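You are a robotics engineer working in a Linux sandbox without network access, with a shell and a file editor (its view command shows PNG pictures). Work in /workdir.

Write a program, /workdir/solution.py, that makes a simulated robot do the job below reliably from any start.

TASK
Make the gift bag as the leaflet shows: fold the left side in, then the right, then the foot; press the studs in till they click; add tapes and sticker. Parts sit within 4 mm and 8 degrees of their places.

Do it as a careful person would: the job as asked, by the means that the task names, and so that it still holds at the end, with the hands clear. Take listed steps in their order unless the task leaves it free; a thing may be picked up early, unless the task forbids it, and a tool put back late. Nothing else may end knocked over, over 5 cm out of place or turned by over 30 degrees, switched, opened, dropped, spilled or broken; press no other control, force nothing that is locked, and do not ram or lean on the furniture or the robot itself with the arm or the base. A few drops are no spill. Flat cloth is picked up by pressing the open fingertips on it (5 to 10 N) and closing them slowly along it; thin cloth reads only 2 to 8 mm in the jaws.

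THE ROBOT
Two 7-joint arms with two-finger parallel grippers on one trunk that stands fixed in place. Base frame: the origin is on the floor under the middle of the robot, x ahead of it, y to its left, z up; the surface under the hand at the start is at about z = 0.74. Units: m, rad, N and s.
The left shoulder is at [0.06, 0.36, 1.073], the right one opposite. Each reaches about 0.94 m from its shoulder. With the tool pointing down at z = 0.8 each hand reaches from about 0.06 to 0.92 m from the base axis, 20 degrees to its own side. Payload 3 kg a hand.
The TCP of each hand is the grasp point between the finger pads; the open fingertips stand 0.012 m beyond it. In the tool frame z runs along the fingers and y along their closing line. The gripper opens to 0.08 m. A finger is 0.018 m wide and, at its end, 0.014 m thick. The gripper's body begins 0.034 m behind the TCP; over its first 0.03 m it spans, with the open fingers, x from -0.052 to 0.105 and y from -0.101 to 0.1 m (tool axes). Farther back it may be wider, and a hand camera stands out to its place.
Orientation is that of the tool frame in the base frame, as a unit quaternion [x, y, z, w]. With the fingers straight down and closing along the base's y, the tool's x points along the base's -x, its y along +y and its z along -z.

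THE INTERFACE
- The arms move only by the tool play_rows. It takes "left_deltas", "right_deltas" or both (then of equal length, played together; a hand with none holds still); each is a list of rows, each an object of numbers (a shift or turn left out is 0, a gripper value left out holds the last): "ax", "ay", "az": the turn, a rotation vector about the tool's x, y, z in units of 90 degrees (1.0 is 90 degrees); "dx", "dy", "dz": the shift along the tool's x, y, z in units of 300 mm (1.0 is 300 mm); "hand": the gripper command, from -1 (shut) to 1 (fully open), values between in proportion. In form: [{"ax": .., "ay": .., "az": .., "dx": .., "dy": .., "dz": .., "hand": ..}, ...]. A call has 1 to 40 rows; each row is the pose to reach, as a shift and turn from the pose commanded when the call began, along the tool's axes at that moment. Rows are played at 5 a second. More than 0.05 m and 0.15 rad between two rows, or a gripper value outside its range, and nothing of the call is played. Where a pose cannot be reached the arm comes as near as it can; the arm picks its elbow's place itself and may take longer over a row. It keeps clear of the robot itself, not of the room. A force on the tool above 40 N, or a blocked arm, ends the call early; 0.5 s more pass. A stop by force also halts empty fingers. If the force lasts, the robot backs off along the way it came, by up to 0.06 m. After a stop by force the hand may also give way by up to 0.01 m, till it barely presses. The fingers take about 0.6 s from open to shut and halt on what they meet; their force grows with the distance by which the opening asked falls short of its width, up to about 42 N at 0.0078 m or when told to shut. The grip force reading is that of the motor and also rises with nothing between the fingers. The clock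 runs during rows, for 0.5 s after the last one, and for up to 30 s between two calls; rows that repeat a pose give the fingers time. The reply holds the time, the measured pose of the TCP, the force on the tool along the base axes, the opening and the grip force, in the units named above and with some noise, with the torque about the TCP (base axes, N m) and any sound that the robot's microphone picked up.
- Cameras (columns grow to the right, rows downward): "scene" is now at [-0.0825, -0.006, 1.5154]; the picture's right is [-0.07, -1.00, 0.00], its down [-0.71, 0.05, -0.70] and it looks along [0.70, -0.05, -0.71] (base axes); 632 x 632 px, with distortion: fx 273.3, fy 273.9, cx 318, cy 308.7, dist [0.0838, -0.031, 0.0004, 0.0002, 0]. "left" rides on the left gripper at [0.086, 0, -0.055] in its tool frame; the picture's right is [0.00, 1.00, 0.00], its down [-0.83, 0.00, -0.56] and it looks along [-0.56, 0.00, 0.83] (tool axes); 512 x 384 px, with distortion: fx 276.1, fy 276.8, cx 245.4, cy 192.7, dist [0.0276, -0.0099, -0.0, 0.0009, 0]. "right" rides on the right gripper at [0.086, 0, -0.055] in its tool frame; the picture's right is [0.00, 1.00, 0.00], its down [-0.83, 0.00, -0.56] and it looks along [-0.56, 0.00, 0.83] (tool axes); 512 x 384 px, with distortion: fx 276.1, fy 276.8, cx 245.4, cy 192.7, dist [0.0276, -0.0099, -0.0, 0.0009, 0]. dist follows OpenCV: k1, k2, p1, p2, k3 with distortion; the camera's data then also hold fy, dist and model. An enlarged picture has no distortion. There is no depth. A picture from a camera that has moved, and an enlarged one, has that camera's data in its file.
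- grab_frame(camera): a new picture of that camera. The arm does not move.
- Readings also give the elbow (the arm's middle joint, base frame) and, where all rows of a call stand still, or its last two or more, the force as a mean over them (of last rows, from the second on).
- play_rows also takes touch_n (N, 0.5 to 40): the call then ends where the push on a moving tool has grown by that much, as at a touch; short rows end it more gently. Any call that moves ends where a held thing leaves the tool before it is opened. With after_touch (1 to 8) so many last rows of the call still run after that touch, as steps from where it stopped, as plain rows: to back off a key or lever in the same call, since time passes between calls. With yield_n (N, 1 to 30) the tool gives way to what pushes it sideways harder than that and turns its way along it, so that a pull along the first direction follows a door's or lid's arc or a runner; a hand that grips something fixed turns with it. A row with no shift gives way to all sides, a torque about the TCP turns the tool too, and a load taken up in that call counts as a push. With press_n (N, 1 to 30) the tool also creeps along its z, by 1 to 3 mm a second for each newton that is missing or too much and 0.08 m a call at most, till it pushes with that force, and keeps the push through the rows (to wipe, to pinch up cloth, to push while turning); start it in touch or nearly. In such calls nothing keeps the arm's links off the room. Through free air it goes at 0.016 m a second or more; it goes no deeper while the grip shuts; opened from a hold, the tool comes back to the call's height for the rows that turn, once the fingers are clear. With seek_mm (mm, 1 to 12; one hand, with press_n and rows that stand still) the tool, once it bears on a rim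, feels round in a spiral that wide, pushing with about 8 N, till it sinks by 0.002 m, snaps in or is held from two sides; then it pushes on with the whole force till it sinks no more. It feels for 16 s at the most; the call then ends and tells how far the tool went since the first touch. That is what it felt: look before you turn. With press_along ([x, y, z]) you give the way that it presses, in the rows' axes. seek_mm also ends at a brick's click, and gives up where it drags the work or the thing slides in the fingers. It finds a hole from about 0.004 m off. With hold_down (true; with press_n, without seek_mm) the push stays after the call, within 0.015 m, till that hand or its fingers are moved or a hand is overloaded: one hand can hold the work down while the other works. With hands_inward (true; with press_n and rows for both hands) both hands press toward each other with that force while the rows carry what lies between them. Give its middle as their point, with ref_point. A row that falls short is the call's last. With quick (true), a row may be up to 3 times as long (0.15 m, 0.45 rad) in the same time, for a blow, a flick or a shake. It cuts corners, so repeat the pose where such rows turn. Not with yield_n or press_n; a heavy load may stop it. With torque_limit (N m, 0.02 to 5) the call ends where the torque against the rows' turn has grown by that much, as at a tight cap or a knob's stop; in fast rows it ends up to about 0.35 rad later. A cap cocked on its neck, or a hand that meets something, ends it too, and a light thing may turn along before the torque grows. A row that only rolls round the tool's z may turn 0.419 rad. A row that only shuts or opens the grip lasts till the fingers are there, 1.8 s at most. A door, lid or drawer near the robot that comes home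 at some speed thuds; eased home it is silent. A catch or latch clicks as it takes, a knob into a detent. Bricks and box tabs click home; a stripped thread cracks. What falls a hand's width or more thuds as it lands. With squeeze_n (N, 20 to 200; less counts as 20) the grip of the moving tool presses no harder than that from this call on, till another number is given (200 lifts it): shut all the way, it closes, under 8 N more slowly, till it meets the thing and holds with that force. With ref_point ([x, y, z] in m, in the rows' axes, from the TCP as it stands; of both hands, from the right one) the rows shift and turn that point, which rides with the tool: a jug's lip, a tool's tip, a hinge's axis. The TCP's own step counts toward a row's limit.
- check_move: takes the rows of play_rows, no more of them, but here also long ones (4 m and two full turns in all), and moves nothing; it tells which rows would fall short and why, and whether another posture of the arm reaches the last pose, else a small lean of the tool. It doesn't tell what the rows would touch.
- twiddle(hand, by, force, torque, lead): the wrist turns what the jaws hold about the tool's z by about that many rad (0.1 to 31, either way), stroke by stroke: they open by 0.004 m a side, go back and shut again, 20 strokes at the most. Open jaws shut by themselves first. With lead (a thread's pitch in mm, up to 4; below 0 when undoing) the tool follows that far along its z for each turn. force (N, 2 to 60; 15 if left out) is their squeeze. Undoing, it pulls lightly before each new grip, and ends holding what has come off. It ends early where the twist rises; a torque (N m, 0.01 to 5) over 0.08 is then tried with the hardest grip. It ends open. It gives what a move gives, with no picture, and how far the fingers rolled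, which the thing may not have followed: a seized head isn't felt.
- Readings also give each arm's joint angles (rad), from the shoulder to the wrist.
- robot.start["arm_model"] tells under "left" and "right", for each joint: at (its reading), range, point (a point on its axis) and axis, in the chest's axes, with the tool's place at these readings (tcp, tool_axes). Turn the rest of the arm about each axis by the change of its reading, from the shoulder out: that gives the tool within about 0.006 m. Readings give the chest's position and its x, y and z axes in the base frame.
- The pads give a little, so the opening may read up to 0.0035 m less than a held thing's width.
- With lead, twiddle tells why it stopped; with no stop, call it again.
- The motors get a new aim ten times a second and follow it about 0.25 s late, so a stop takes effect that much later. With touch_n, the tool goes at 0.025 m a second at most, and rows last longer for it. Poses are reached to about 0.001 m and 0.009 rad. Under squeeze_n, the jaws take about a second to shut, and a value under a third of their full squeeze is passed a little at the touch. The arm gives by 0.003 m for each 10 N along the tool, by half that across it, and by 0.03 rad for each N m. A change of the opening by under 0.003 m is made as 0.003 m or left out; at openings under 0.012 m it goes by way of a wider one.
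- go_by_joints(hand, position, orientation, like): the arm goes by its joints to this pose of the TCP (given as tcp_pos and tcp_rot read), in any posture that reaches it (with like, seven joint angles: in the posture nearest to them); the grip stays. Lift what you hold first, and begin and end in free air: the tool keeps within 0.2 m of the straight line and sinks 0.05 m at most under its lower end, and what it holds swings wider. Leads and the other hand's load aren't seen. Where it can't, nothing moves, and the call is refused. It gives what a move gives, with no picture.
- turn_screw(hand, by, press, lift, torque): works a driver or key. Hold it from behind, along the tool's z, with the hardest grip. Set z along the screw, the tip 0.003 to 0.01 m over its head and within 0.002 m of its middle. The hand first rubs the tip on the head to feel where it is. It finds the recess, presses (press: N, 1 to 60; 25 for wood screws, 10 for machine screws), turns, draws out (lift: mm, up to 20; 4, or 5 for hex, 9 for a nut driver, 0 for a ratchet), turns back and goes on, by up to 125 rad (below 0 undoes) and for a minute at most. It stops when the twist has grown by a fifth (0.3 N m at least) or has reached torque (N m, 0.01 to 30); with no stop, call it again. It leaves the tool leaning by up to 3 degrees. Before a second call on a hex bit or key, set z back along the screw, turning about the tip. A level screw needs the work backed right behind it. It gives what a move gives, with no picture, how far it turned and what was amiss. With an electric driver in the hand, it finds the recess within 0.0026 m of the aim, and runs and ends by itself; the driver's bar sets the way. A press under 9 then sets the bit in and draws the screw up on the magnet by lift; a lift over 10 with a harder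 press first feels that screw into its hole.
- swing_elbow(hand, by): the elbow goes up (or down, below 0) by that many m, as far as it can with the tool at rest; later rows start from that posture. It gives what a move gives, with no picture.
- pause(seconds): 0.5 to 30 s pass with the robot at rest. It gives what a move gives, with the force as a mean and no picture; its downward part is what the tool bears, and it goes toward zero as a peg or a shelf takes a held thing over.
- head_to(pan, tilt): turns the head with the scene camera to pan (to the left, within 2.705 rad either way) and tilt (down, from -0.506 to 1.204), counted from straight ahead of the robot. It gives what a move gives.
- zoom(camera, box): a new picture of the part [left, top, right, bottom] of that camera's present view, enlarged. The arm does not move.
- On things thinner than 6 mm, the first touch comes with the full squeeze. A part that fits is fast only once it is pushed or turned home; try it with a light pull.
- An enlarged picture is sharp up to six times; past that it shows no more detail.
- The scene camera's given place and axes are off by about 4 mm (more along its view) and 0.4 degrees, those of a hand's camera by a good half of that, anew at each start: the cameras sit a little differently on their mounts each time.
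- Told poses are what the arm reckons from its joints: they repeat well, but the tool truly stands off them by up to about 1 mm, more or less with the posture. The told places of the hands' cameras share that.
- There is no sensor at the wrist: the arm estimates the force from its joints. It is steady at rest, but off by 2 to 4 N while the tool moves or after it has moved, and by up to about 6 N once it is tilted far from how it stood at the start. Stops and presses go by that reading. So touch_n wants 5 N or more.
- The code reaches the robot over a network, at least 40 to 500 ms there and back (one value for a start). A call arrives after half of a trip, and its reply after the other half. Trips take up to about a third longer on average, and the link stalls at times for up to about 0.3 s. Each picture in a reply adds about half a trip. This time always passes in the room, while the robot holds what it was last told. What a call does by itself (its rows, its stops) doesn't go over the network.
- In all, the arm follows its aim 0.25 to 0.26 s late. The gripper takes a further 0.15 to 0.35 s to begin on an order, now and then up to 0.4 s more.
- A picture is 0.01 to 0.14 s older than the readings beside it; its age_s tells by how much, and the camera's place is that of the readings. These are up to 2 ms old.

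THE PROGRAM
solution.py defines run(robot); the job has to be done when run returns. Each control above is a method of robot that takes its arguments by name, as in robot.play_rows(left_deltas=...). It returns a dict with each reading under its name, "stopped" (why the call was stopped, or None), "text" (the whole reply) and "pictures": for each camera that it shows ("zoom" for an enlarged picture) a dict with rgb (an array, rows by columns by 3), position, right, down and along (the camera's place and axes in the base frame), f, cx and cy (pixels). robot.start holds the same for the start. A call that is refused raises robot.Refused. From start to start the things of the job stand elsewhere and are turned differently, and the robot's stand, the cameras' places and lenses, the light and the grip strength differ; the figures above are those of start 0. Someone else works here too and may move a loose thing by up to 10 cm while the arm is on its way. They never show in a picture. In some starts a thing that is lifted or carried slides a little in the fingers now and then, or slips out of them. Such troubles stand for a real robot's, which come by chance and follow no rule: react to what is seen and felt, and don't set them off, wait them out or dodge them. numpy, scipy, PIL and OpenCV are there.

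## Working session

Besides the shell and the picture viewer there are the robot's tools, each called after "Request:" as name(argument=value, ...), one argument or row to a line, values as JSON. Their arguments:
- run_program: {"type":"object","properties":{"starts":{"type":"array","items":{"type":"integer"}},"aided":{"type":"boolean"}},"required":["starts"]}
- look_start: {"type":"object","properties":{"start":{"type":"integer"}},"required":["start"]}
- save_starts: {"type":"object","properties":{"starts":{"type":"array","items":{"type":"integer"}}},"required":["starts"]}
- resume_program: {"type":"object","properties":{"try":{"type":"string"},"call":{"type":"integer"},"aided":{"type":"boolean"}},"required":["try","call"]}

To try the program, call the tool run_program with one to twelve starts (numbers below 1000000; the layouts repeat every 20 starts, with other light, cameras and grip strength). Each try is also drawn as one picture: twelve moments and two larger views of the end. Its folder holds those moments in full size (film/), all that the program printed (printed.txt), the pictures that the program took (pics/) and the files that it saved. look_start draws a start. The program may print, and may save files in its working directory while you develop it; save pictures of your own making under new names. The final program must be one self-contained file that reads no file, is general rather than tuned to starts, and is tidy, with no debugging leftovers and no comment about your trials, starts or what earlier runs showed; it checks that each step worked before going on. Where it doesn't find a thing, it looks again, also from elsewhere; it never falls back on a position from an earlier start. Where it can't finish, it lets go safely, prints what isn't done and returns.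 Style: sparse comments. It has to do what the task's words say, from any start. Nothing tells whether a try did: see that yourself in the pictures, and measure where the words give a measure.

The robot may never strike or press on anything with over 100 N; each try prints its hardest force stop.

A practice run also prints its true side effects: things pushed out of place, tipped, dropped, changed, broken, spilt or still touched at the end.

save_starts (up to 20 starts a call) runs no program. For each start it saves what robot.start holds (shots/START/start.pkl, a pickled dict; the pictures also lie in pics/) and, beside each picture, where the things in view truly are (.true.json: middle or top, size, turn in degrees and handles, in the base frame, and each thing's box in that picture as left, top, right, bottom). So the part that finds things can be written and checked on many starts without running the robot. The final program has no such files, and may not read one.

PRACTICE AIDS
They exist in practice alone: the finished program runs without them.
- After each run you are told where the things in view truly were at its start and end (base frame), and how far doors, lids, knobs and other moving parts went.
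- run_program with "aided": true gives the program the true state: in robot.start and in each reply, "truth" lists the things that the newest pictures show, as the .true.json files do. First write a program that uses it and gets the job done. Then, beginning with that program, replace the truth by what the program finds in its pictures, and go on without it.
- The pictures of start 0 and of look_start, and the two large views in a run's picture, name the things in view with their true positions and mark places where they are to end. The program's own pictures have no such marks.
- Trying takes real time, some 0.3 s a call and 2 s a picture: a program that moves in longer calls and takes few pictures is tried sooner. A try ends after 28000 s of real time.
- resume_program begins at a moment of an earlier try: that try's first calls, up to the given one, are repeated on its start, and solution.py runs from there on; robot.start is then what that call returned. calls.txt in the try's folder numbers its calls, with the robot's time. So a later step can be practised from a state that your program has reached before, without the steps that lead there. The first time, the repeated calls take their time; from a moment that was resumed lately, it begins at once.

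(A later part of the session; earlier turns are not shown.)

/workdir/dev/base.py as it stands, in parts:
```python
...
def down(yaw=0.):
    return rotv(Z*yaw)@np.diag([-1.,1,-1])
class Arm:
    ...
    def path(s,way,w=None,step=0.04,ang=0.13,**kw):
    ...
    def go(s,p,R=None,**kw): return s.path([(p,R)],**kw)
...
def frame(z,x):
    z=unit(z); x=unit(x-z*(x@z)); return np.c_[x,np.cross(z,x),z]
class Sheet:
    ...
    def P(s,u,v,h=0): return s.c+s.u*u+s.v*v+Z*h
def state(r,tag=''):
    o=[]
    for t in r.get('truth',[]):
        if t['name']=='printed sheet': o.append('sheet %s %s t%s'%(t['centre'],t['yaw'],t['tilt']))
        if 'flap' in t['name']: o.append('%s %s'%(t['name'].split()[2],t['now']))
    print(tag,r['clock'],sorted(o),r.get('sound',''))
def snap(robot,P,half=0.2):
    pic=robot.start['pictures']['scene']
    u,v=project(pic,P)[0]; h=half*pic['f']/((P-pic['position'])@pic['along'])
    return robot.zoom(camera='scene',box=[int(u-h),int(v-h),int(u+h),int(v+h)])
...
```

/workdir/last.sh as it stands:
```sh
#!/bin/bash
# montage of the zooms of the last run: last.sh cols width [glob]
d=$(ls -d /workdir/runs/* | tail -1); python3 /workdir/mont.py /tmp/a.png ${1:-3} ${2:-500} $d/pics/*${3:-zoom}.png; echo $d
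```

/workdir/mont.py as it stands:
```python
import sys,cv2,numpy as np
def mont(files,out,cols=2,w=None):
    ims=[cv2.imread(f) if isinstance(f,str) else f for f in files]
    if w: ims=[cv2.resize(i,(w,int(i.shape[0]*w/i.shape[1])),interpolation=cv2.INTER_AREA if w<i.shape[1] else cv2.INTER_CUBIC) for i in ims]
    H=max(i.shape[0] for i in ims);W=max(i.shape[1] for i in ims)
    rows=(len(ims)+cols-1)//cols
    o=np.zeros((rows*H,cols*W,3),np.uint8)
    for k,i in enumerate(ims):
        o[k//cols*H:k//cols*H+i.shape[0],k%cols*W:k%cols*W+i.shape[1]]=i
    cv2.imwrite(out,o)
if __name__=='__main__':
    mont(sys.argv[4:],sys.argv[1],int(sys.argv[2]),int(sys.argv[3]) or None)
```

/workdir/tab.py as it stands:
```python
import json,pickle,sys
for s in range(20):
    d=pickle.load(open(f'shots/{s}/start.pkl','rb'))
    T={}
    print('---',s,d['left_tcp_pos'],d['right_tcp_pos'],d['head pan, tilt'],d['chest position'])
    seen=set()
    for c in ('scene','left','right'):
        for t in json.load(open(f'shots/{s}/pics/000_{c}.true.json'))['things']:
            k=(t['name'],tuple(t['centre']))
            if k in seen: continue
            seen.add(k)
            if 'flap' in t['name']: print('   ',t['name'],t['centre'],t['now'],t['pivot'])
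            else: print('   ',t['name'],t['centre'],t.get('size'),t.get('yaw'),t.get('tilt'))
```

View /tmp/a.png

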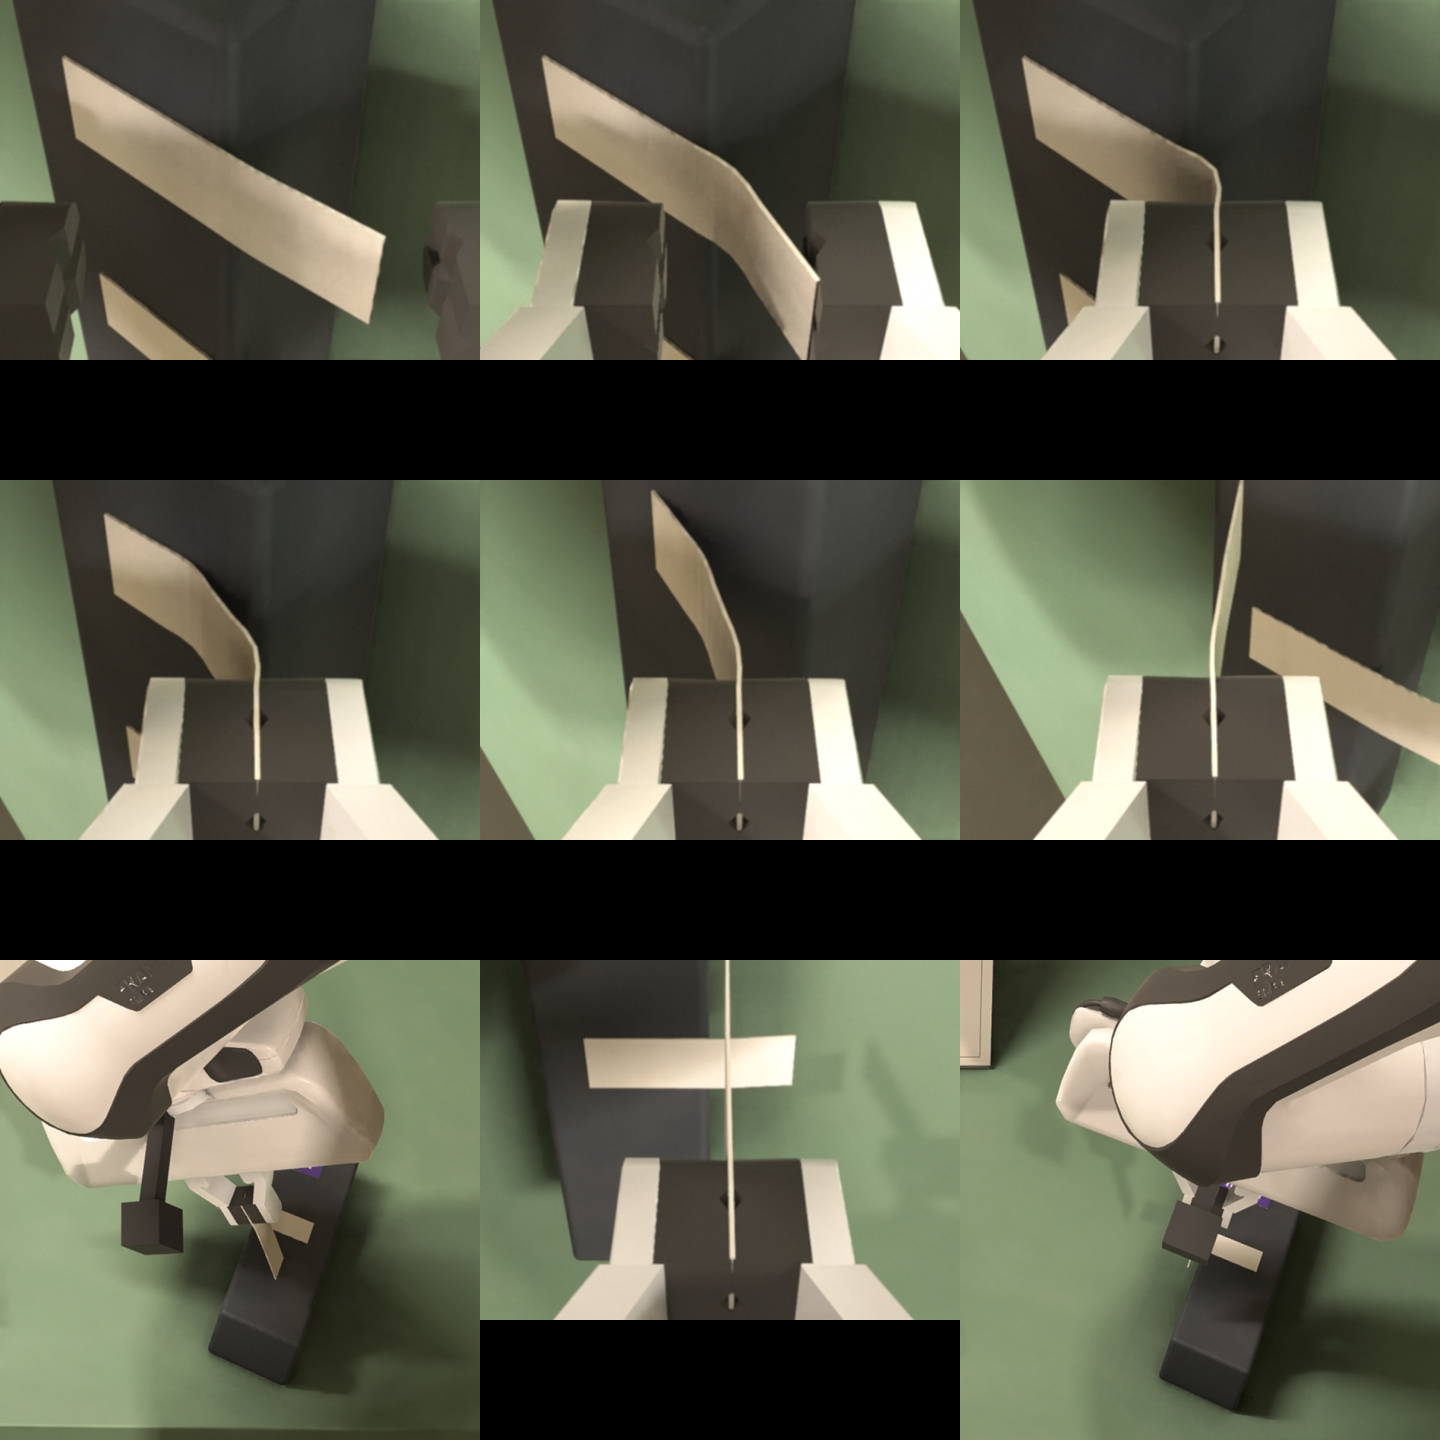

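```bash
cd /workdir
cat > dev/e4.py <<'E'
def lean(o,th):
    th=np.radians(th)
    return frame(-Z*np.cos(th)-o*np.sin(th),-o*np.cos(th)+Z*np.sin(th))
def hold(A,P,o,th=25,w=0.06,n=12):
    Rm=lean(o,th); p=P-Rm@np.array([-0.009,0,0.012])
    A.go(p+Z*0.12,Rm,w=w); A.go(p+Z*0.008); A.st('hold0')
    A.path([(A.p,A.R)]*1+[(A.p-Z*0.016,A.R)],step=0.002,touch_n=6); A.st('hold1')
    A.go(A.p-Z*0.002); A.st('hold2')
def fold(robot,S,A,B,H,o,W,steps):
    def pose(a,rho,th):
        a=np.radians(a); Rm=lean(o,th)
        c=H+rho*(o*np.cos(a)+Z*np.sin(a))
        return c-Rm@np.array([0.009,0,0.012]),Rm
    p,Rm=pose(*steps[0])
    A.go(p+Z*0.15,Rm,w=0); A.go(p); A.st()
    for st in steps[1:]:
        if st=='free':
            snap(robot,S.c); B.go(B.p+Z*0.15+B.R[:,2]*-0.1); state(B.r,'free'); continue
        A.go(*pose(*st),step=0.01); state(A.r,st); A.st()
    A.go(A.p-Z*0.02,step=0.002,touch_n=15); A.st('press'); state(A.r)
    A.go(A.p+Z*0.1,step=0.02); state(A.r)
    snap(robot,S.c)
def run(robot):
    L,R=Arm(robot,'left'),Arm(robot,'right')
    S=Sheet(robot.start)
    steps=[(8,.105,35),(10,.082,35),(25,.078,35),(45,.075,35),(70,.072,35),(90,.07,35),(110,.07,35),(130,.07,35),'free',(150,.07,20),(165,.07,0)]
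    hold(R,S.P(0.05,0.03),S.u)
    fold(robot,S,L,R,S.P(-0.08,-0.03),-S.u,0.092,steps)
    S=Sheet(L.r)
    hold(L,S.P(-0.05,0.03),-S.u)
    state(L.r)
    fold(robot,S,R,L,S.P(0.08,-0.03),S.u,0.092,steps)
E
cat dev/base.py dev/e4.py > solution.py
```

```text
(no output)
```

Request:
run_program(
  starts=[4],
  aided=true,
)

```text
start 4: the program ran to its end; ended at 55 s after 40 calls; force stops 1, the hardest at 78 N; side effects: none; picture: runs/007_start4/film.png
truly, at the start (base frame, m): printed sheet middle [0.562, 0.043, 0.74], turned -88.0 degrees; white tape strip middle [0.464, -0.299, 0.785], turned -120.0 degrees; white tape strip middle [0.516, -0.329, 0.785], turned -120.0 degrees; purple sticker middle [0.573, -0.36, 0.786], turned -120.0 degrees; gold press stud middle [0.484, 0.315, 0.747], turned 121.0 degrees; gold press stud middle [0.643, 0.352, 0.747], turned 152.0 degrees; gold press stud middle [0.661, 0.234, 0.747], turned -44.0 degrees; printed sheet right flap middle [0.569, -0.081, 0.756], turned to 19.7 degrees (shut 180.0, open 0.0); leaflet middle [0.826, -0.002, 0.873], turned -90.0 degrees; printed sheet left flap middle [0.559, 0.166, 0.756], turned to 19.7 degrees (shut 180.0, open 0.0); stud holder middle [0.568, 0.29, 0.748], turned -90.0 degrees; tape strip holder middle [0.51, -0.349, 0.762], turned -120.0 degrees; printed sheet foot flap middle [0.435, 0.037, 0.751], turned to 32.0 degrees (shut 180.0, open 0.0)
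truly, at the end (base frame, m): printed sheet middle [0.563, 0.156, 0.74], turned -91.0 degrees; white tape strip middle [0.464, -0.299, 0.785], turned -120.0 degrees; white tape strip middle [0.516, -0.329, 0.785], turned -120.0 degrees; gold press stud middle [0.484, 0.315, 0.747], turned 121.0 degrees; gold press stud middle [0.643, 0.352, 0.747], turned 152.0 degrees; gold press stud middle [0.665, 0.242, 0.732], turned -51.0 degrees; printed sheet right flap middle [0.562, 0.031, 0.754], turned to 16.6 degrees (shut 180.0, open 0.0); printed sheet foot flap middle [0.435, 0.158, 0.751], turned to 32.0 degrees (shut 180.0, open 0.0); printed sheet left flap middle [0.566, 0.23, 0.787], turned to 97.8 degrees (shut 180.0, open 0.0); leaflet middle [0.826, -0.002, 0.873], turned -90.0 degrees; stud holder middle [0.568, 0.29, 0.748], turned -90.0 degrees; tape strip holder middle [0.51, -0.349, 0.762], turned -120.0 degrees
truly, parts that move: printed sheet right flap turns from 180 (shut) to 0 (open) degrees: 19.7 at the start, 13.7 to 24.4 on the way, 16.6 at the end; printed sheet left flap turns from 180 (shut) to 0 (open) degrees: 19.7 at the start, 19.7 to 180.3 on the way, 97.8 at the end; printed sheet foot flap turns from 180 (shut) to 0 (open) degrees: 32 at the start, 32 to 32 on the way, 32 at the end
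err [ 0.1 -0.2  1.9] F [ 0.1 -1.1  4.1] w 0.0599 gf 0.0
 34.5 ['foot 32.0', 'left 103.0', 'right 19.3', 'sheet [0.56, 0.014, 0.74] -88.0 t0'] 
 right t 37.4 pos [ 0.5431 -0.1948  0.7607] err [-0.3159  0.7318  0.4192] F [-2.3 -1.1  2.2] w 0.0 gf 18.5
(10, 0.082, 35) 38.6 ['foot 32.0', 'left 103.6', 'right 19.3', 'sheet [0.56, 0.015, 0.74] -88.0 t0'] 
 right t 38.6 pos [ 0.5424 -0.1714  0.7601] err [0.1996 0.9398 0.1932] F [-0.4 -1.4  0.8] w 0.0 gf 18.4
(25, 0.078, 35) 39.8 ['foot 32.0', 'left 104.0', 'right 24.2', 'sheet [0.56, 0.016, 0.74] -88.0 t0'] 
 right t 39.8 pos [ 0.5414 -0.1615  0.7788] err [-0.2738  0.7913  0.1681] F [-0.1 -0.5  0.2] w 0.0 gf 18.7
(45, 0.075, 35) 41.0 ['foot 32.0', 'left 104.8', 'right 24.4', 'sheet [0.56, 0.03, 0.747] -88.0 t5'] 
 right t 41.0 pos [ 0.5407 -0.1435  0.7988] err [-0.0496  1.1565  0.0994] F [-0.3 -2.2  0.8] w 0.0 gf 18.0
(70, 0.072, 35) 42.3 ['foot 32.0', 'left 118.2', 'right 24.4', 'sheet [0.56, 0.055, 0.752] -88.0 t8'] 
 right t 42.3 pos [ 0.5391 -0.1157  0.8134] err [-0.1629  0.5879  0.0745] F [ 0.6 -1.7  0. ] w 0.0 gf 18.5
(90, 0.07, 35) 43.5 ['foot 32.0', 'left 127.2', 'right 24.4', 'sheet [0.56, 0.079, 0.752] -89.0 t9'] 
 right t 43.5 pos [ 0.5378 -0.0906  0.8156] err [-0.1741  1.0962 -0.0676] F [-1.1 -1.4 -0.9] w 0.0 gf 18.0
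(110, 0.07, 35) 44.7 ['foot 32.0', 'left 98.6', 'right 24.2', 'sheet [0.56, 0.104, 0.751] -89.0 t8'] 
 right t 44.7 pos [ 0.5368 -0.0666  0.8114] err [ 0.0789  1.1876 -0.0461] F [-0.6 -0.8 -0.4] w 0.0 gf 18.5
(130, 0.07, 35) 45.8 ['foot 32.0', 'left 98.3', 'right 24.0', 'sheet [0.56, 0.129, 0.747] -90.0 t5'] 
 right t 45.8 pos [ 0.5351 -0.0459  0.7994] err [-0.5192  0.8627  0.1093] F [ 0.  -1.   2.8] w 0.0 gf 17.9
free 47.9 ['foot 32.0', 'left 98.3', 'right 23.8', 'sheet [0.56, 0.13, 0.746] -90.0 t4'] 
(150, 0.07, 20) 49.1 ['foot 32.0', 'left 98.1', 'right 20.3', 'sheet [0.56, 0.144, 0.74] -90.0 t0'] 
 right t 49.1 pos [ 0.5352 -0.0291  0.7842] err [0.4873 0.366  0.0019] F [-1.1 -0.3  0.4] w 0.0 gf 18.6
(165, 0.07, 0) 50.3 ['foot 32.0', 'left 97.9', 'right 14.0', 'sheet [0.562, 0.154, 0.744] -91.0 t3'] 
 right t 50.3 pos [ 0.5345 -0.0183  0.7714] err [0.3397 0.626  0.2827] F [-1.  -0.3  1.7] w 0.0 gf 18.4
press right t 53.0 pos [ 0.5341 -0.0178  0.7531] err [-0.0603  1.126   1.9827] F [-2.9 -2.1  4.9] w 0.0 gf 18.0
 53.0 ['foot 32.0', 'left 97.9', 'right 13.7', 'sheet [0.563, 0.154, 0.759] -91.0 t14'] 
 54.6 ['foot 32.0', 'left 97.8', 'right 16.6', 'sheet [0.563, 0.156, 0.74] -91.0 t0']
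```

```bash
cd /workdir; d=$(./last.sh 2 500); cat $d/printed.txt
```

```text
hold0 right t 4.5 pos [ 0.5932 -0.003   0.7645] err [-0.419  -0.1609  0.8207] F [0.  0.6 1.2] w 0.0599 gf 0.1
STOP right stopped in row 7 (right hand): the force on the tool changed by as much as was asked; the commanded pose now lies on the row's line, as far along as the tool got
hold1 right t 6.5 pos [ 0.5936 -0.0032  0.756 ] err [0. 0. 0.] F [-0.7 -2.1  2.4] w 0.0599 gf 0.1
hold2 right t 7.3 pos [ 0.5937 -0.0031  0.7558] err [0.1 0.1 1.8] F [-1.6 -2.5  6.1] w 0.0602 gf 0.2
 left t 12.1 pos [0.5253 0.2396 0.7609] err [ 0.2    -0.4657  0.6192] F [-0.8  0.1  0.2] w 0.0 gf 26.8
(10, 0.082, 35) 13.2 ['foot 32.0', 'left 19.7', 'right 19.7', 'sheet [0.563, 0.043, 0.74] -88.0 t0'] 
 left t 13.2 pos [0.5263 0.2171 0.7598] err [ 0.3895  0.2441 -0.1068] F [-0.7  0.4  0. ] w 0.0 gf 26.2
(25, 0.078, 35) 14.4 ['foot 32.0', 'left 30.5', 'right 19.7', 'sheet [0.563, 0.043, 0.74] -88.0 t0'] 
 left t 14.4 pos [0.5261 0.2064 0.7789] err [-0.1617 -0.3998  0.2681] F [-1.3  0.8 -1. ] w 0.0 gf 26.8
(45, 0.075, 35) 15.6 ['foot 32.0', 'left 47.3', 'right 19.7', 'sheet [0.563, 0.043, 0.74] -88.0 t0'] 
 left t 15.6 pos [0.5267 0.1886 0.7987] err [-0.178  -0.5516 -0.0006] F [-0.3 -0.4 -1. ] w 0.0 gf 26.4
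(70, 0.072, 35) 16.9 ['foot 32.0', 'left 69.9', 'right 19.6', 'sheet [0.563, 0.042, 0.74] -88.0 t0'] 
 left t 16.9 pos [0.5278 0.1609 0.8134] err [-0.0694  0.1387  0.0745] F [-0.5  1.2 -0.1] w 0.0 gf 26.7
(90, 0.07, 35) 18.1 ['foot 32.0', 'left 89.9', 'right 19.6', 'sheet [0.563, 0.042, 0.74] -88.0 t0'] 
 left t 18.1 pos [0.5284 0.1364 0.8156] err [-0.3288  0.2491 -0.0676] F [ 0.   0.7 -0.4] w 0.0 gf 26.9
(110, 0.07, 35) 19.3 ['foot 32.0', 'left 110.5', 'right 19.6', 'sheet [0.563, 0.042, 0.74] -88.0 t0'] 
 left t 19.3 pos [0.5296 0.112  0.8119] err [ 0.0356 -0.2241  0.4539] F [ 1.3  0.2 -0.1] w 0.0 gf 26.2
(130, 0.07, 35) 20.5 ['foot 32.0', 'left 130.6', 'right 19.6', 'sheet [0.563, 0.042, 0.74] -88.0 t0'] 
 left t 20.5 pos [0.5299 0.091  0.7995] err [-0.3991 -0.1832  0.2093] F [-0.7  0.9  0.3] w 0.0 gf 26.2
free 22.6 ['foot 32.0', 'left 129.2', 'right 19.6', 'sheet [0.563, 0.04, 0.741] -88.0 t0'] 
(150, 0.07, 20) 23.7 ['foot 32.0', 'left 148.0', 'right 19.6', 'sheet [0.563, 0.037, 0.74] -87.0 t0'] 
 left t 23.7 pos [0.5313 0.0743 0.785 ] err [0.3964 0.4267 0.8019] F [0.  0.9 0. ] w 0.0 gf 26.8
(165, 0.07, 0) 24.9 ['foot 32.0', 'left 163.8', 'right 19.6', 'sheet [0.561, 0.034, 0.741] -88.0 t0'] 
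 left t 24.9 pos [0.5316 0.0631 0.7719] err [ 0.3281 -0.2252  0.7827] F [1.1 0.2 0.9] w 0.0 gf 26.5
press left t 27.7 pos [0.5318 0.0636 0.7544] err [0.5281 0.2748 3.2827] F [-0.7  2.5  6.5] w 0.0 gf 26.4
 27.7 ['foot 32.0', 'left 180.3', 'right 19.6', 'sheet [0.561, 0.037, 0.74] -88.0 t0'] 
 29.4 ['foot 32.0', 'left 100.9', 'right 19.6', 'sheet [0.563, 0.004, 0.74] -87.0 t0'] 
STOP left stopped in row 3 (left hand): the force on the tool passed its limit at 78 N (the readings are from after the stop); the commanded pose is now the measured one
hold0 left t 32.2 pos [0.592  0.0515 0.806 ] err [0. 0. 0.] F [0.4 0.9 2.2] w 0.0599 gf 0.2
STOP left stopped in row 5 (left hand): the force on the tool changed by as much as was asked; the commanded pose now lies on the row's line, as far along as the tool got
hold1 left t 33.7 pos [0.5916 0.0508 0.8056] err [0. 0. 0.] F [ 1.1 -0.2  0.9] w 0.0599 gf 0.0
hold2 left t 34.5 pos [0.5917 0.0506 0.8055] err [ 0.1 -0.2  1.9] F [ 0.1 -1.1  4.1] w 0.0599 gf 0.0
 34.5 ['foot 32.0', 'left 103.0', 'right 19.3', 'sheet [0.56, 0.014, 0.74] -88.0 t0'] 
 right t 37.4 pos [ 0.5431 -0.1948  0.7607] err [-0.3159  0.7318  0.4192] F [-2.3 -1.1  2.2] w 0.0 gf 18.5
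(10, 0.082, 35) 38.6 ['foot 32.0', 'left 103.6', 'right 19.3', 'sheet [0.56, 0.015, 0.74] -88.0 t0'] 
 right t 38.6 pos [ 0.5424 -0.1714  0.7601] err [0.1996 0.9398 0.1932] F [-0.4 -1.4  0.8] w 0.0 gf 18.4
(25, 0.078, 35) 39.8 ['foot 32.0', 'left 104.0', 'right 24.2', 'sheet [0.56, 0.016, 0.74] -88.0 t0'] 
 right t 39.8 pos [ 0.5414 -0.1615  0.7788] err [-0.2738  0.7913  0.1681] F [-0.1 -0.5  0.2] w 0.0 gf 18.7
(45, 0.075, 35) 41.0 ['foot 32.0', 'left 104.8', 'right 24.4', 'sheet [0.56, 0.03, 0.747] -88.0 t5'] 
 right t 41.0 pos [ 0.5407 -0.1435  0.7988] err [-0.0496  1.1565  0.0994] F [-0.3 -2.2  0.8] w 0.0 gf 18.0
(70, 0.072, 35) 42.3 ['foot 32.0', 'left 118.2', 'right 24.4', 'sheet [0.56, 0.055, 0.752] -88.0 t8'] 
 right t 42.3 pos [ 0.5391 -0.1157  0.8134] err [-0.1629  0.5879  0.0745] F [ 0.6 -1.7  0. ] w 0.0 gf 18.5
(90, 0.07, 35) 43.5 ['foot 32.0', 'left 127.2', 'right 24.4', 'sheet [0.56, 0.079, 0.752] -89.0 t9'] 
 right t 43.5 pos [ 0.5378 -0.0906  0.8156] err [-0.1741  1.0962 -0.0676] F [-1.1 -1.4 -0.9] w 0.0 gf 18.0
(110, 0.07, 35) 44.7 ['foot 32.0', 'left 98.6', 'right 24.2', 'sheet [0.56, 0.104, 0.751] -89.0 t8'] 
 right t 44.7 pos [ 0.5368 -0.0666  0.8114] err [ 0.0789  1.1876 -0.0461] F [-0.6 -0.8 -0.4] w 0.0 gf 18.5
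(130, 0.07, 35) 45.8 ['foot 32.0', 'left 98.3', 'right 24.0', 'sheet [0.56, 0.129, 0.747] -90.0 t5'] 
 right t 45.8 pos [ 0.5351 -0.0459  0.7994] err [-0.5192  0.8627  0.1093] F [ 0.  -1.   2.8] w 0.0 gf 17.9
free 47.9 ['foot 32.0', 'left 98.3', 'right 23.8', 'sheet [0.56, 0.13, 0.746] -90.0 t4'] 
(150, 0.07, 20) 49.1 ['foot 32.0', 'left 98.1', 'right 20.3', 'sheet [0.56, 0.144, 0.74] -90.0 t0'] 
 right t 49.1 pos [ 0.5352 -0.0291  0.7842] err [0.4873 0.366  0.0019] F [-1.1 -0.3  0.4] w 0.0 gf 18.6
(165, 0.07, 0) 50.3 ['foot 32.0', 'left 97.9', 'right 14.0', 'sheet [0.562, 0.154, 0.744] -91.0 t3'] 
 right t 50.3 pos [ 0.5345 -0.0183  0.7714] err [0.3397 0.626  0.2827] F [-1.  -0.3  1.7] w 0.0 gf 18.4
press right t 53.0 pos [ 0.5341 -0.0178  0.7531] err [-0.0603  1.126   1.9827] F [-2.9 -2.1  4.9] w 0.0 gf 18.0
 53.0 ['foot 32.0', 'left 97.9', 'right 13.7', 'sheet [0.563, 0.154, 0.759] -91.0 t14'] 
 54.6 ['foot 32.0', 'left 97.8', 'right 16.6', 'sheet [0.563, 0.156, 0.74] -91.0 t0'] 
```

View /tmp/a.png

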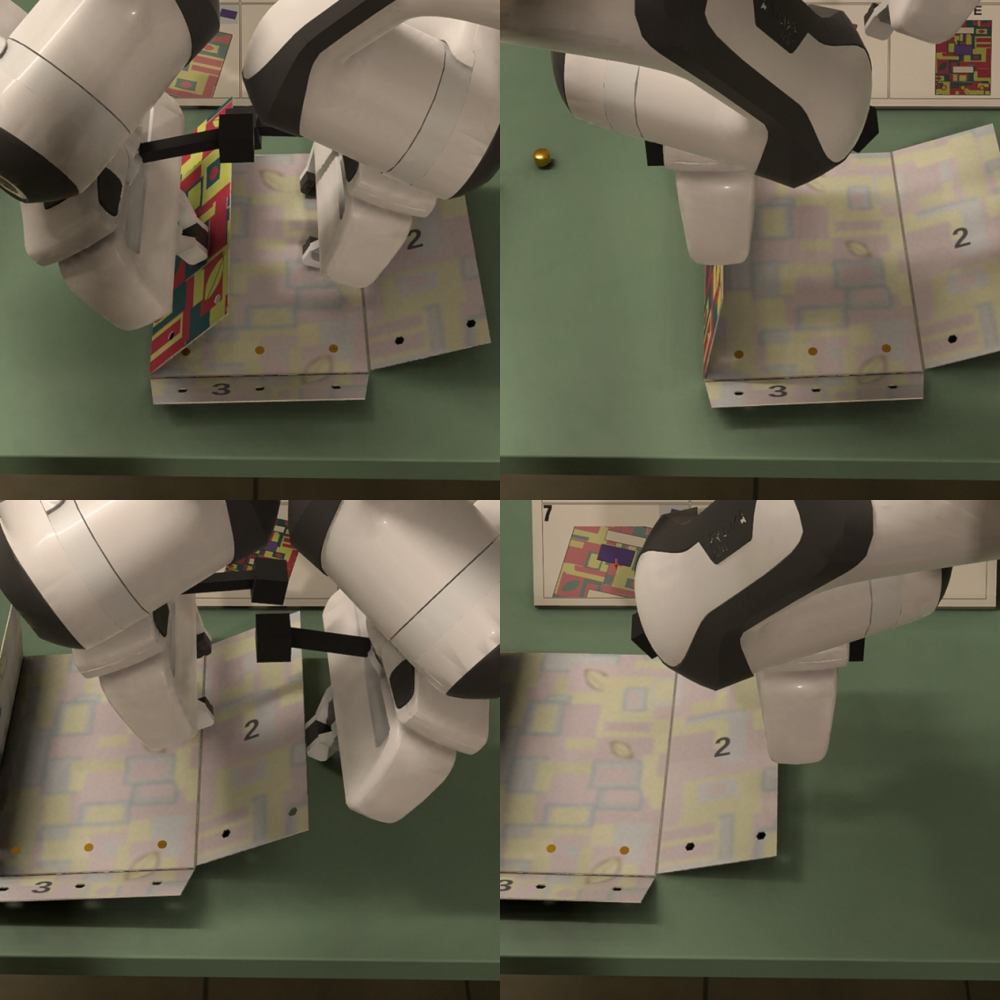

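```bash
cd /workdir
grep -n "" runs/007_start4/calls.txt | sed -n 14,24p
cat >> dev/base.py <<'E'
def lean(o,th):
    th=np.radians(th)
    return frame(-Z*np.cos(th)-o*np.sin(th),-o*np.cos(th)+Z*np.sin(th))
E
cat > dev/e5.py <<'E'
def run(robot):
    L,R=Arm(robot,'left'),Arm(robot,'right')
    S=Sheet(robot.start); o=-S.u
    state(robot.start)
    Rm=lean(o,0)
    def at(u,v,h): return S.P(u,v,h+0.012)
    def probe(tag):
        L.go(at(-0.04,-0.03,0.004),step=0.005)
        L.go(at(-0.045,-0.03,0.02),step=0.005); state(L.r,tag+' h20')
        L.go(at(-0.055,-0.03,0.04),step=0.005); state(L.r,tag+' h40')
        L.go(at(-0.075,-0.03,0.055),step=0.005); state(L.r,tag+' h55')
        L.go(at(-0.055,-0.03,0.04),step=0.005);L.go(at(-0.045,-0.03,0.02),step=0.005);L.go(at(-0.04,-0.03,0.004),step=0.005)
    L.go(L.pos+Z*0.003)
    L.go(at(-0.072,-0.03,0.005),step=0.005); state(L.r,'hinge')
    L.go(at(-0.072,-0.03,-0.004),step=0.002); L.st(); robot.pause(seconds=2)
    L.go(at(-0.072,-0.03,0.004),step=0.005)
    probe('p1')
    S=Sheet(L.r)
    L.go(at(-0.072,-0.03,0.005),step=0.005); state(L.r,'hinge')
    L.go(at(-0.072,-0.03,-0.009),step=0.002); L.st(); robot.pause(seconds=5)
    L.go(at(-0.072,-0.03,0.004),step=0.005)
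    probe('p2')
E
cat dev/base.py dev/e5.py > solution.py
```

```text
14:14 20.5 s zoom
15:15 22.6 s play_rows
16:16 23.7 s play_rows
17:17 24.9 s play_rows
18:18 27.7 s play_rows
19:19 29.4 s play_rows
20:20 29.4 s zoom
21:21 31.0 s play_rows
22:22 32.2 s play_rows
23:23 33.7 s play_rows
24:24 34.5 s play_rows
```

Request:
resume_program(
  try="007_start4",
  call=18,
  aided=true,
)

```text
start 4: the program ran to its end; ended at 70 s after 23 calls; force stops 0; side effects: sheet bag left is still touched; picture: runs/008_start4/film.png
truly, at the start (base frame, m): printed sheet middle [0.562, 0.043, 0.74], turned -88.0 degrees; white tape strip middle [0.464, -0.299, 0.785], turned -120.0 degrees; white tape strip middle [0.516, -0.329, 0.785], turned -120.0 degrees; purple sticker middle [0.573, -0.36, 0.786], turned -120.0 degrees; gold press stud middle [0.484, 0.315, 0.747], turned 121.0 degrees; gold press stud middle [0.643, 0.352, 0.747], turned 152.0 degrees; gold press stud middle [0.661, 0.234, 0.747], turned -44.0 degrees; printed sheet right flap middle [0.569, -0.081, 0.756], turned to 19.7 degrees (shut 180.0, open 0.0); leaflet middle [0.826, -0.002, 0.873], turned -90.0 degrees; printed sheet left flap middle [0.559, 0.166, 0.756], turned to 19.7 degrees (shut 180.0, open 0.0); stud holder middle [0.568, 0.29, 0.748], turned -90.0 degrees; tape strip holder middle [0.51, -0.349, 0.762], turned -120.0 degrees; printed sheet foot flap middle [0.435, 0.037, 0.751], turned to 32.0 degrees (shut 180.0, open 0.0)
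truly, at the end (base frame, m): printed sheet middle [0.563, 0.035, 0.74], turned -80.0 degrees; white tape strip middle [0.464, -0.299, 0.785], turned -120.0 degrees; white tape strip middle [0.516, -0.329, 0.785], turned -120.0 degrees; purple sticker middle [0.573, -0.36, 0.786], turned -120.0 degrees; gold press stud middle [0.484, 0.315, 0.747], turned 121.0 degrees; gold press stud middle [0.643, 0.352, 0.747], turned 152.0 degrees; gold press stud middle [0.661, 0.234, 0.747], turned -44.0 degrees; printed sheet left flap middle [0.559, 0.069, 0.742], turned to 180.3 degrees (shut 180.0, open 0.0); printed sheet foot flap middle [0.437, 0.013, 0.751], turned to 32.0 degrees (shut 180.0, open 0.0); printed sheet right flap middle [0.586, -0.087, 0.756], turned to 19.6 degrees (shut 180.0, open 0.0); stud holder middle [0.568, 0.29, 0.748], turned -90.0 degrees; leaflet middle [0.826, -0.002, 0.873], turned -90.0 degrees; tape strip holder middle [0.51, -0.349, 0.762], turned -120.0 degrees
truly, parts that move: printed sheet right flap turns from 180 (shut) to 0 (open) degrees: 19.7 at the start, 19.6 to 19.7 on the way, 19.6 at the end; printed sheet left flap turns from 180 (shut) to 0 (open) degrees: 19.7 at the start, 19.7 to 180.3 on the way, 180.3 at the end; printed sheet foot flap turns from 180 (shut) to 0 (open) degrees: 32 at the start, 32 to 32 on the way, 32 at the end
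 27.7 ['foot 32.0', 'left 180.3', 'right 19.6', 'sheet [0.561, 0.037, 0.74] -88.0 t0'] 
hinge 30.9 ['foot 32.0', 'left 179.5', 'right 19.6', 'sheet [0.562, 0.084, 0.741] -80.0 t0'] 
 left t 32.5 pos [0.529  0.1074 0.7543] err [ 0.4945 -0.5092  5.3   ] F [-4.9  3.3 18.9] w 0.0 gf 26.5
p1 h20 39.4 ['foot 32.0', 'left 165.5', 'right 19.6', 'sheet [0.564, 0.055, 0.74] -78.0 t0'] 
p1 h40 41.0 ['foot 32.0', 'left 143.2', 'right 19.6', 'sheet [0.565, 0.053, 0.741] -78.0 t0'] 
p1 h55 42.9 ['foot 32.0', 'left 117.5', 'right 19.6', 'sheet [0.566, 0.052, 0.74] -78.0 t0'] 
hinge 49.6 ['foot 32.0', 'left 179.4', 'right 19.6', 'sheet [0.553, 0.075, 0.741] -79.0 t0'] 
 left t 51.8 pos [0.5199 0.1071 0.7542] err [ 0.2141 -1.0893 10.2   ] F [-8.9  5.  30. ] w 0.0 gf 26.6
p2 h20 61.8 ['foot 32.0', 'left 162.7', 'right 19.6', 'sheet [0.559, 0.046, 0.741] -80.0 t0'] 
p2 h40 63.4 ['foot 32.0', 'left 135.2', 'right 19.6', 'sheet [0.561, 0.042, 0.74] -80.0 t0'] 
p2 h55 65.2 ['foot 32.0', 'left 111.5', 'right 19.6', 'sheet [0.561, 0.041, 0.74] -80.0 t0']
```

```bash
cd /workdir; cat > dev/e5.py <<'E'
def hold(A,P,o,th=25,w=0.06,n=12):
    Rm=lean(o,th); p=P-Rm@np.array([-0.009,0,0.012])
    A.go(p+Z*0.12,Rm,w=w); A.go(p+Z*0.008)
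    A.go(p-Z*0.005,step=0.002); A.st('hold')
def run(robot):
    L,R=Arm(robot,'left'),Arm(robot,'right')
    S=Sheet(robot.start); o=-S.u
    Rm=lean(o,15)
    def at(u,v,h): return S.P(u,v,h)-Rm@np.array([-0.009,0,0.012])
    def probe(tag):
        L.go(at(-0.06,-0.03,0.006),step=0.005)
        L.go(at(-0.07,-0.03,0.02),step=0.005)
        L.go(at(-0.08,-0.03,0.04),step=0.005)
        L.go(at(-0.11,-0.03,0.055),step=0.005); state(L.r,tag)
        L.go(at(-0.08,-0.03,0.055),step=0.005);L.go(at(-0.055,-0.03,0.04),step=0.005);L.go(at(-0.045,-0.03,0.02),step=0.005);L.go(at(-0.04,-0.03,0.004),step=0.005)
    L.go(at(-0.035,-0.03,0.002),Rm)
    hold(R,S.P(0.06,0.03),S.u)
    L.go(at(-0.078,-0.03,0.004),step=0.005); state(L.r,'hinge')
    L.go(at(-0.078,-0.03,-0.004),step=0.002); L.st(); robot.pause(seconds=2)
    L.go(at(-0.078,-0.03,0.004),step=0.005)
    probe('p1')
    L.go(at(-0.078,-0.09,0.004),step=0.005)
    L.go(at(-0.078,-0.09,-0.001),step=0.002); L.st()
    L.go(at(-0.078,0.07,-0.001),step=0.005); L.st()
    L.go(at(-0.078,0.07,0.004),step=0.002)
    probe('p2')
E
cat dev/base.py dev/e5.py > solution.py
```

```text
(no output)
```

Request:
resume_program(
  try="007_start4",
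  call=18,
  aided=true,
)

```text
start 4: the program ran to its end; ended at 97 s after 29 calls; force stops 3, the hardest at 57 N; side effects: sheet bag is still touched; sheet bag left is still touched; picture: runs/009_start4/film.png
truly, at the start (base frame, m): printed sheet middle [0.562, 0.043, 0.74], turned -88.0 degrees; white tape strip middle [0.464, -0.299, 0.785], turned -120.0 degrees; white tape strip middle [0.516, -0.329, 0.785], turned -120.0 degrees; purple sticker middle [0.573, -0.36, 0.786], turned -120.0 degrees; gold press stud middle [0.484, 0.315, 0.747], turned 121.0 degrees; gold press stud middle [0.643, 0.352, 0.747], turned 152.0 degrees; gold press stud middle [0.661, 0.234, 0.747], turned -44.0 degrees; printed sheet right flap middle [0.569, -0.081, 0.756], turned to 19.7 degrees (shut 180.0, open 0.0); leaflet middle [0.826, -0.002, 0.873], turned -90.0 degrees; printed sheet left flap middle [0.559, 0.166, 0.756], turned to 19.7 degrees (shut 180.0, open 0.0); stud holder middle [0.568, 0.29, 0.748], turned -90.0 degrees; tape strip holder middle [0.51, -0.349, 0.762], turned -120.0 degrees; printed sheet foot flap middle [0.435, 0.037, 0.751], turned to 32.0 degrees (shut 180.0, open 0.0)
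truly, at the end (base frame, m): printed sheet middle [0.571, 0.028, 0.74], turned -90.0 degrees; white tape strip middle [0.464, -0.299, 0.785], turned -120.0 degrees; printed sheet left flap middle [0.573, 0.062, 0.745], turned to 175.6 degrees (shut 180.0, open 0.0); printed sheet right flap middle [0.573, -0.096, 0.756], turned to 19.6 degrees (shut 180.0, open 0.0); printed sheet foot flap middle [0.443, 0.028, 0.751], turned to 32.0 degrees (shut 180.0, open 0.0); leaflet middle [0.826, -0.002, 0.873], turned -90.0 degrees; stud holder middle [0.568, 0.29, 0.748], turned -90.0 degrees; tape strip holder middle [0.51, -0.349, 0.762], turned -120.0 degrees
truly, parts that move: printed sheet right flap turns from 180 (shut) to 0 (open) degrees: 19.7 at the start, 19.6 to 19.7 on the way, 19.6 at the end; printed sheet left flap turns from 180 (shut) to 0 (open) degrees: 19.7 at the start, 19.7 to 180.3 on the way, 175.6 at the end; printed sheet foot flap turns from 180 (shut) to 0 (open) degrees: 32 at the start, 32 to 32 on the way, 32 at the end
STOP right stopped in row 3 (right hand): the force on the tool passed its limit at 57 N (the readings are from after the stop) (hand on the other arm); the commanded pose is now the measured one
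hold right t 39.3 pos [ 0.5938 -0.0197  0.7558] err [ 0.832  -0.867   5.1207] F [-3.5 -1.6 13.6] w 0.0597 gf 0.0
hinge 41.7 ['foot 32.0', 'left 159.1', 'right 19.6', 'sheet [0.559, 0.035, 0.74] -88.0 t0'] 
 left t 43.3 pos [0.5283 0.1078 0.7564] err [-0.1911 -0.5214  5.4795] F [-6.   0.9 14.5] w 0.0 gf 26.5
p1 53.1 ['foot 32.0', 'left 173.7', 'right 19.6', 'sheet [0.56, 0.035, 0.74] -88.0 t0'] 
 left t 64.5 pos [0.4688 0.1067 0.7564] err [0.2723 0.4726 2.4795] F [-1.7  0.5  7.3] w 0.0 gf 26.6
STOP left stopped in row 4 (right hand): the force on the tool passed its limit at 40 N (the readings are from after the stop); the commanded pose is now the measured one
 left t 66.3 pos [0.4809 0.1079 0.7561] err [0. 0. 0.] F [ 1.   1.2 -0.6] w 0.0 gf 26.7
STOP left stopped in row 31 (left hand): the force on the tool passed its limit at 40 N (the readings are from after the stop) (hand on the other arm); the commanded pose is now the measured one
p2 90.2 ['foot 32.0', 'left 172.5', 'right 19.6', 'sheet [0.571, 0.028, 0.74] -90.0 t0']
```

```bash
cd /workdir
cat > dev/e6.py <<'E'
TH=35
def edge(P,o): 
    Rm=lean(o,TH); return P-Rm@np.array([-0.009,0,0.012]),Rm
def hold(A,P,o,w=0.05):
    p,Rm=edge(P,o)
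    A.go(p+Z*0.1+o*0.06,Rm,w=w); A.go(p+Z*0.015)
    A.go(p-Z*0.005,step=0.004); A.st('hold')
def away(A,o):
    A.go(A.p+Z*0.02,step=0.01); A.go(A.p+Z*0.08+o*0.1)
def fold(robot,A,H,o,steps,w=0.05,deep=0.008):
    Rm=lean(o,TH)
    def pose(a,rho):
        c=H+rho*(o*np.cos(np.radians(a))+Z*np.sin(np.radians(a)))
        return c-Rm@np.array([0.009 if a<150 else -0.009,0,0.012]),Rm
    p,Rm=pose(*steps[0])
    A.go(p+Z*0.1+o*0.03,Rm,w=w); A.go(p)
    for st in steps[1:]:
        A.go(*pose(*st),step=0.01); state(A.r,st)
    A.go(edge(H-o*0.003-Z*deep,o)[0],step=0.002); A.st('crease'); state(robot.pause(seconds=1))
def run(robot):
    L,R=Arm(robot,'left'),Arm(robot,'right')
    S=Sheet(robot.start)
    steps=[(8,.105),(10,.082),(25,.078),(45,.075),(70,.065),(90,.055),(110,.045),(130,.035),(145,.03),(152,.012)]
    hold(R,S.P(0.06,0.02),S.u)
    fold(robot,L,S.P(-0.08,-0.03,0.001),-S.u,steps)
    L.go(L.p+Z*0.003)
    away(R,S.u)
    fold(robot,R,S.P(0.08,0.02,0.002),S.u,steps)
    away(L,-S.u); away(R,S.u); state(R.r,'free')
    snap(robot,S.c,0.15)
    S=Sheet(R.r)
    hold(R,S.P(0.01,0.02,0.002),S.u); state(R.r)
    L.go(S.P(-0.15,-0.15,0.2),down(-0.5)); L.go(L.p,down(-2.0))
    steps=[(13,.055),(20,.036),(40,.034),(70,.032),(90,.03),(110,.028),(130,.025),(145,.024),(152,.01)]
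    fold(robot,L,S.P(-0.02,-0.11,0.003),-S.v,steps,w=0.03)
    snap(robot,S.c,0.15)
    away(L,-S.v); away(R,S.u); state(R.r,'free')
    L.go(S.P(-0.2,-0.1,0.2),down(-2.0)); L.go(L.p,down(0))
    snap(robot,S.c,0.15)
    state(robot.pause(seconds=10))
E
cat dev/base.py dev/e6.py > solution.py
```

```text
(no output)
```

Request:
run_program(
  starts=[4],
  aided=true,
)

```text
start 4: the program ran to its end; ended at 98 s after 63 calls; force stops 0; side effects: none; picture: runs/010_start4/film.png
truly, at the start (base frame, m): printed sheet middle [0.562, 0.043, 0.74], turned -88.0 degrees; white tape strip middle [0.464, -0.299, 0.785], turned -120.0 degrees; white tape strip middle [0.516, -0.329, 0.785], turned -120.0 degrees; purple sticker middle [0.573, -0.36, 0.786], turned -120.0 degrees; gold press stud middle [0.484, 0.315, 0.747], turned 121.0 degrees; gold press stud middle [0.643, 0.352, 0.747], turned 152.0 degrees; gold press stud middle [0.661, 0.234, 0.747], turned -44.0 degrees; printed sheet right flap middle [0.569, -0.081, 0.756], turned to 19.7 degrees (shut 180.0, open 0.0); leaflet middle [0.826, -0.002, 0.873], turned -90.0 degrees; printed sheet left flap middle [0.559, 0.166, 0.756], turned to 19.7 degrees (shut 180.0, open 0.0); stud holder middle [0.568, 0.29, 0.748], turned -90.0 degrees; tape strip holder middle [0.51, -0.349, 0.762], turned -120.0 degrees; printed sheet foot flap middle [0.435, 0.037, 0.751], turned to 32.0 degrees (shut 180.0, open 0.0)
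truly, at the end (base frame, m): printed sheet middle [0.565, 0.04, 0.74], turned -88.0 degrees; white tape strip middle [0.464, -0.299, 0.785], turned -120.0 degrees; white tape strip middle [0.516, -0.329, 0.785], turned -120.0 degrees; purple sticker middle [0.573, -0.36, 0.786], turned -120.0 degrees; gold press stud middle [0.484, 0.315, 0.747], turned 121.0 degrees; gold press stud middle [0.643, 0.352, 0.747], turned 152.0 degrees; gold press stud middle [0.661, 0.234, 0.747], turned -44.0 degrees; printed sheet right flap middle [0.568, 0.006, 0.751], turned to 169.9 degrees (shut 180.0, open 0.0); printed sheet left flap middle [0.565, 0.075, 0.748], turned to 172.0 degrees (shut 180.0, open 0.0); printed sheet foot flap middle [0.457, 0.036, 0.762], turned to 101.9 degrees (shut 180.0, open 0.0); stud holder middle [0.568, 0.29, 0.748], turned -90.0 degrees; leaflet middle [0.826, -0.002, 0.873], turned -90.0 degrees; tape strip holder middle [0.51, -0.349, 0.762], turned -120.0 degrees
truly, parts that move: printed sheet right flap turns from 180 (shut) to 0 (open) degrees: 19.7 at the start, 19.7 to 180.3 on the way, 169.9 at the end; printed sheet left flap turns from 180 (shut) to 0 (open) degrees: 19.7 at the start, 19.7 to 180.3 on the way, 172 at the end; printed sheet foot flap turns from 180 (shut) to 0 (open) degrees: 32 at the start, 32 to 180.3 on the way, 101.9 at the end
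, 0.047, 0.74] -88.0 t0'] 
(25, 0.078) 32.3 ['foot 32.0', 'left 180.3', 'right 29.2', 'sheet [0.564, 0.047, 0.74] -88.0 t0'] 
(45, 0.075) 33.5 ['foot 32.0', 'left 180.3', 'right 46.0', 'sheet [0.564, 0.047, 0.74] -88.0 t0'] 
(70, 0.065) 34.8 ['foot 32.0', 'left 180.3', 'right 68.3', 'sheet [0.564, 0.048, 0.74] -88.0 t0'] 
(90, 0.055) 36.0 ['foot 32.0', 'left 180.3', 'right 87.6', 'sheet [0.564, 0.048, 0.74] -88.0 t0'] 
(110, 0.045) 37.0 ['foot 32.0', 'left 180.3', 'right 105.9', 'sheet [0.564, 0.048, 0.74] -88.0 t0'] 
(130, 0.035) 37.9 ['foot 32.0', 'left 180.3', 'right 125.4', 'sheet [0.564, 0.048, 0.74] -88.0 t0'] 
(145, 0.03) 38.7 ['foot 32.0', 'left 180.3', 'right 141.7', 'sheet [0.564, 0.048, 0.74] -88.0 t0'] 
(152, 0.012) 39.5 ['foot 32.0', 'left 180.3', 'right 144.6', 'sheet [0.564, 0.048, 0.74] -88.0 t0'] 
crease right t 41.7 pos [ 0.5844 -0.0272  0.7585] err [-0.258  5.566  8.508] F [-1.8  6.8 19.9] w 0.0502 gf 0.5
 43.2 ['foot 32.0', 'left 180.3', 'right 180.3', 'sheet [0.564, 0.047, 0.74] -88.0 t0'] 
free 49.1 ['foot 32.0', 'left 174.9', 'right 173.6', 'sheet [0.565, 0.042, 0.74] -88.0 t0'] 
hold right t 53.3 pos [0.5857 0.0338 0.7583] err [0.3803 0.6068 5.308 ] F [-4.6  0.8 11.8] w 0.0502 gf 0.8
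 53.3 ['foot 32.0', 'left 180.1', 'right 180.3', 'sheet [0.565, 0.041, 0.74] -88.0 t0'] 
(20, 0.036) 65.7 ['foot 32.0', 'left 180.1', 'right 180.3', 'sheet [0.566, 0.041, 0.74] -88.0 t0'] 
(40, 0.034) 66.7 ['foot 46.1', 'left 180.1', 'right 180.3', 'sheet [0.566, 0.041, 0.74] -88.0 t0'] 
(70, 0.032) 67.7 ['foot 74.3', 'left 180.1', 'right 180.3', 'sheet [0.566, 0.041, 0.74] -88.0 t0'] 
(90, 0.03) 68.6 ['foot 92.5', 'left 180.1', 'right 180.3', 'sheet [0.566, 0.041, 0.74] -88.0 t0'] 
(110, 0.028) 69.6 ['foot 112.6', 'left 180.1', 'right 180.3', 'sheet [0.566, 0.041, 0.74] -88.0 t0'] 
(130, 0.025) 70.4 ['foot 132.3', 'left 180.1', 'right 180.3', 'sheet [0.566, 0.041, 0.74] -88.0 t0'] 
(145, 0.024) 71.1 ['foot 146.9', 'left 180.1', 'right 180.3', 'sheet [0.566, 0.041, 0.74] -88.0 t0'] 
(152, 0.01) 71.9 ['foot 151.4', 'left 180.1', 'right 180.3', 'sheet [0.566, 0.041, 0.74] -88.0 t0'] 
crease left t 73.9 pos [0.4631 0.0583 0.76  ] err [5.2437 0.0293 9.008 ] F [ 7.3  1.5 20.1] w 0.03 gf 0.2
 75.5 ['foot 180.3', 'left 180.1', 'right 180.3', 'sheet [0.566, 0.041, 0.74] -88.0 t0'] 
free 80.7 ['foot 101.9', 'left 174.9', 'right 173.6', 'sheet [0.565, 0.04, 0.74] -88.0 t0'] 
 97.8 ['foot 101.9', 'left 172.0', 'right 169.9', 'sheet [0.565, 0.04, 0.74] -88.0 t0']
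```

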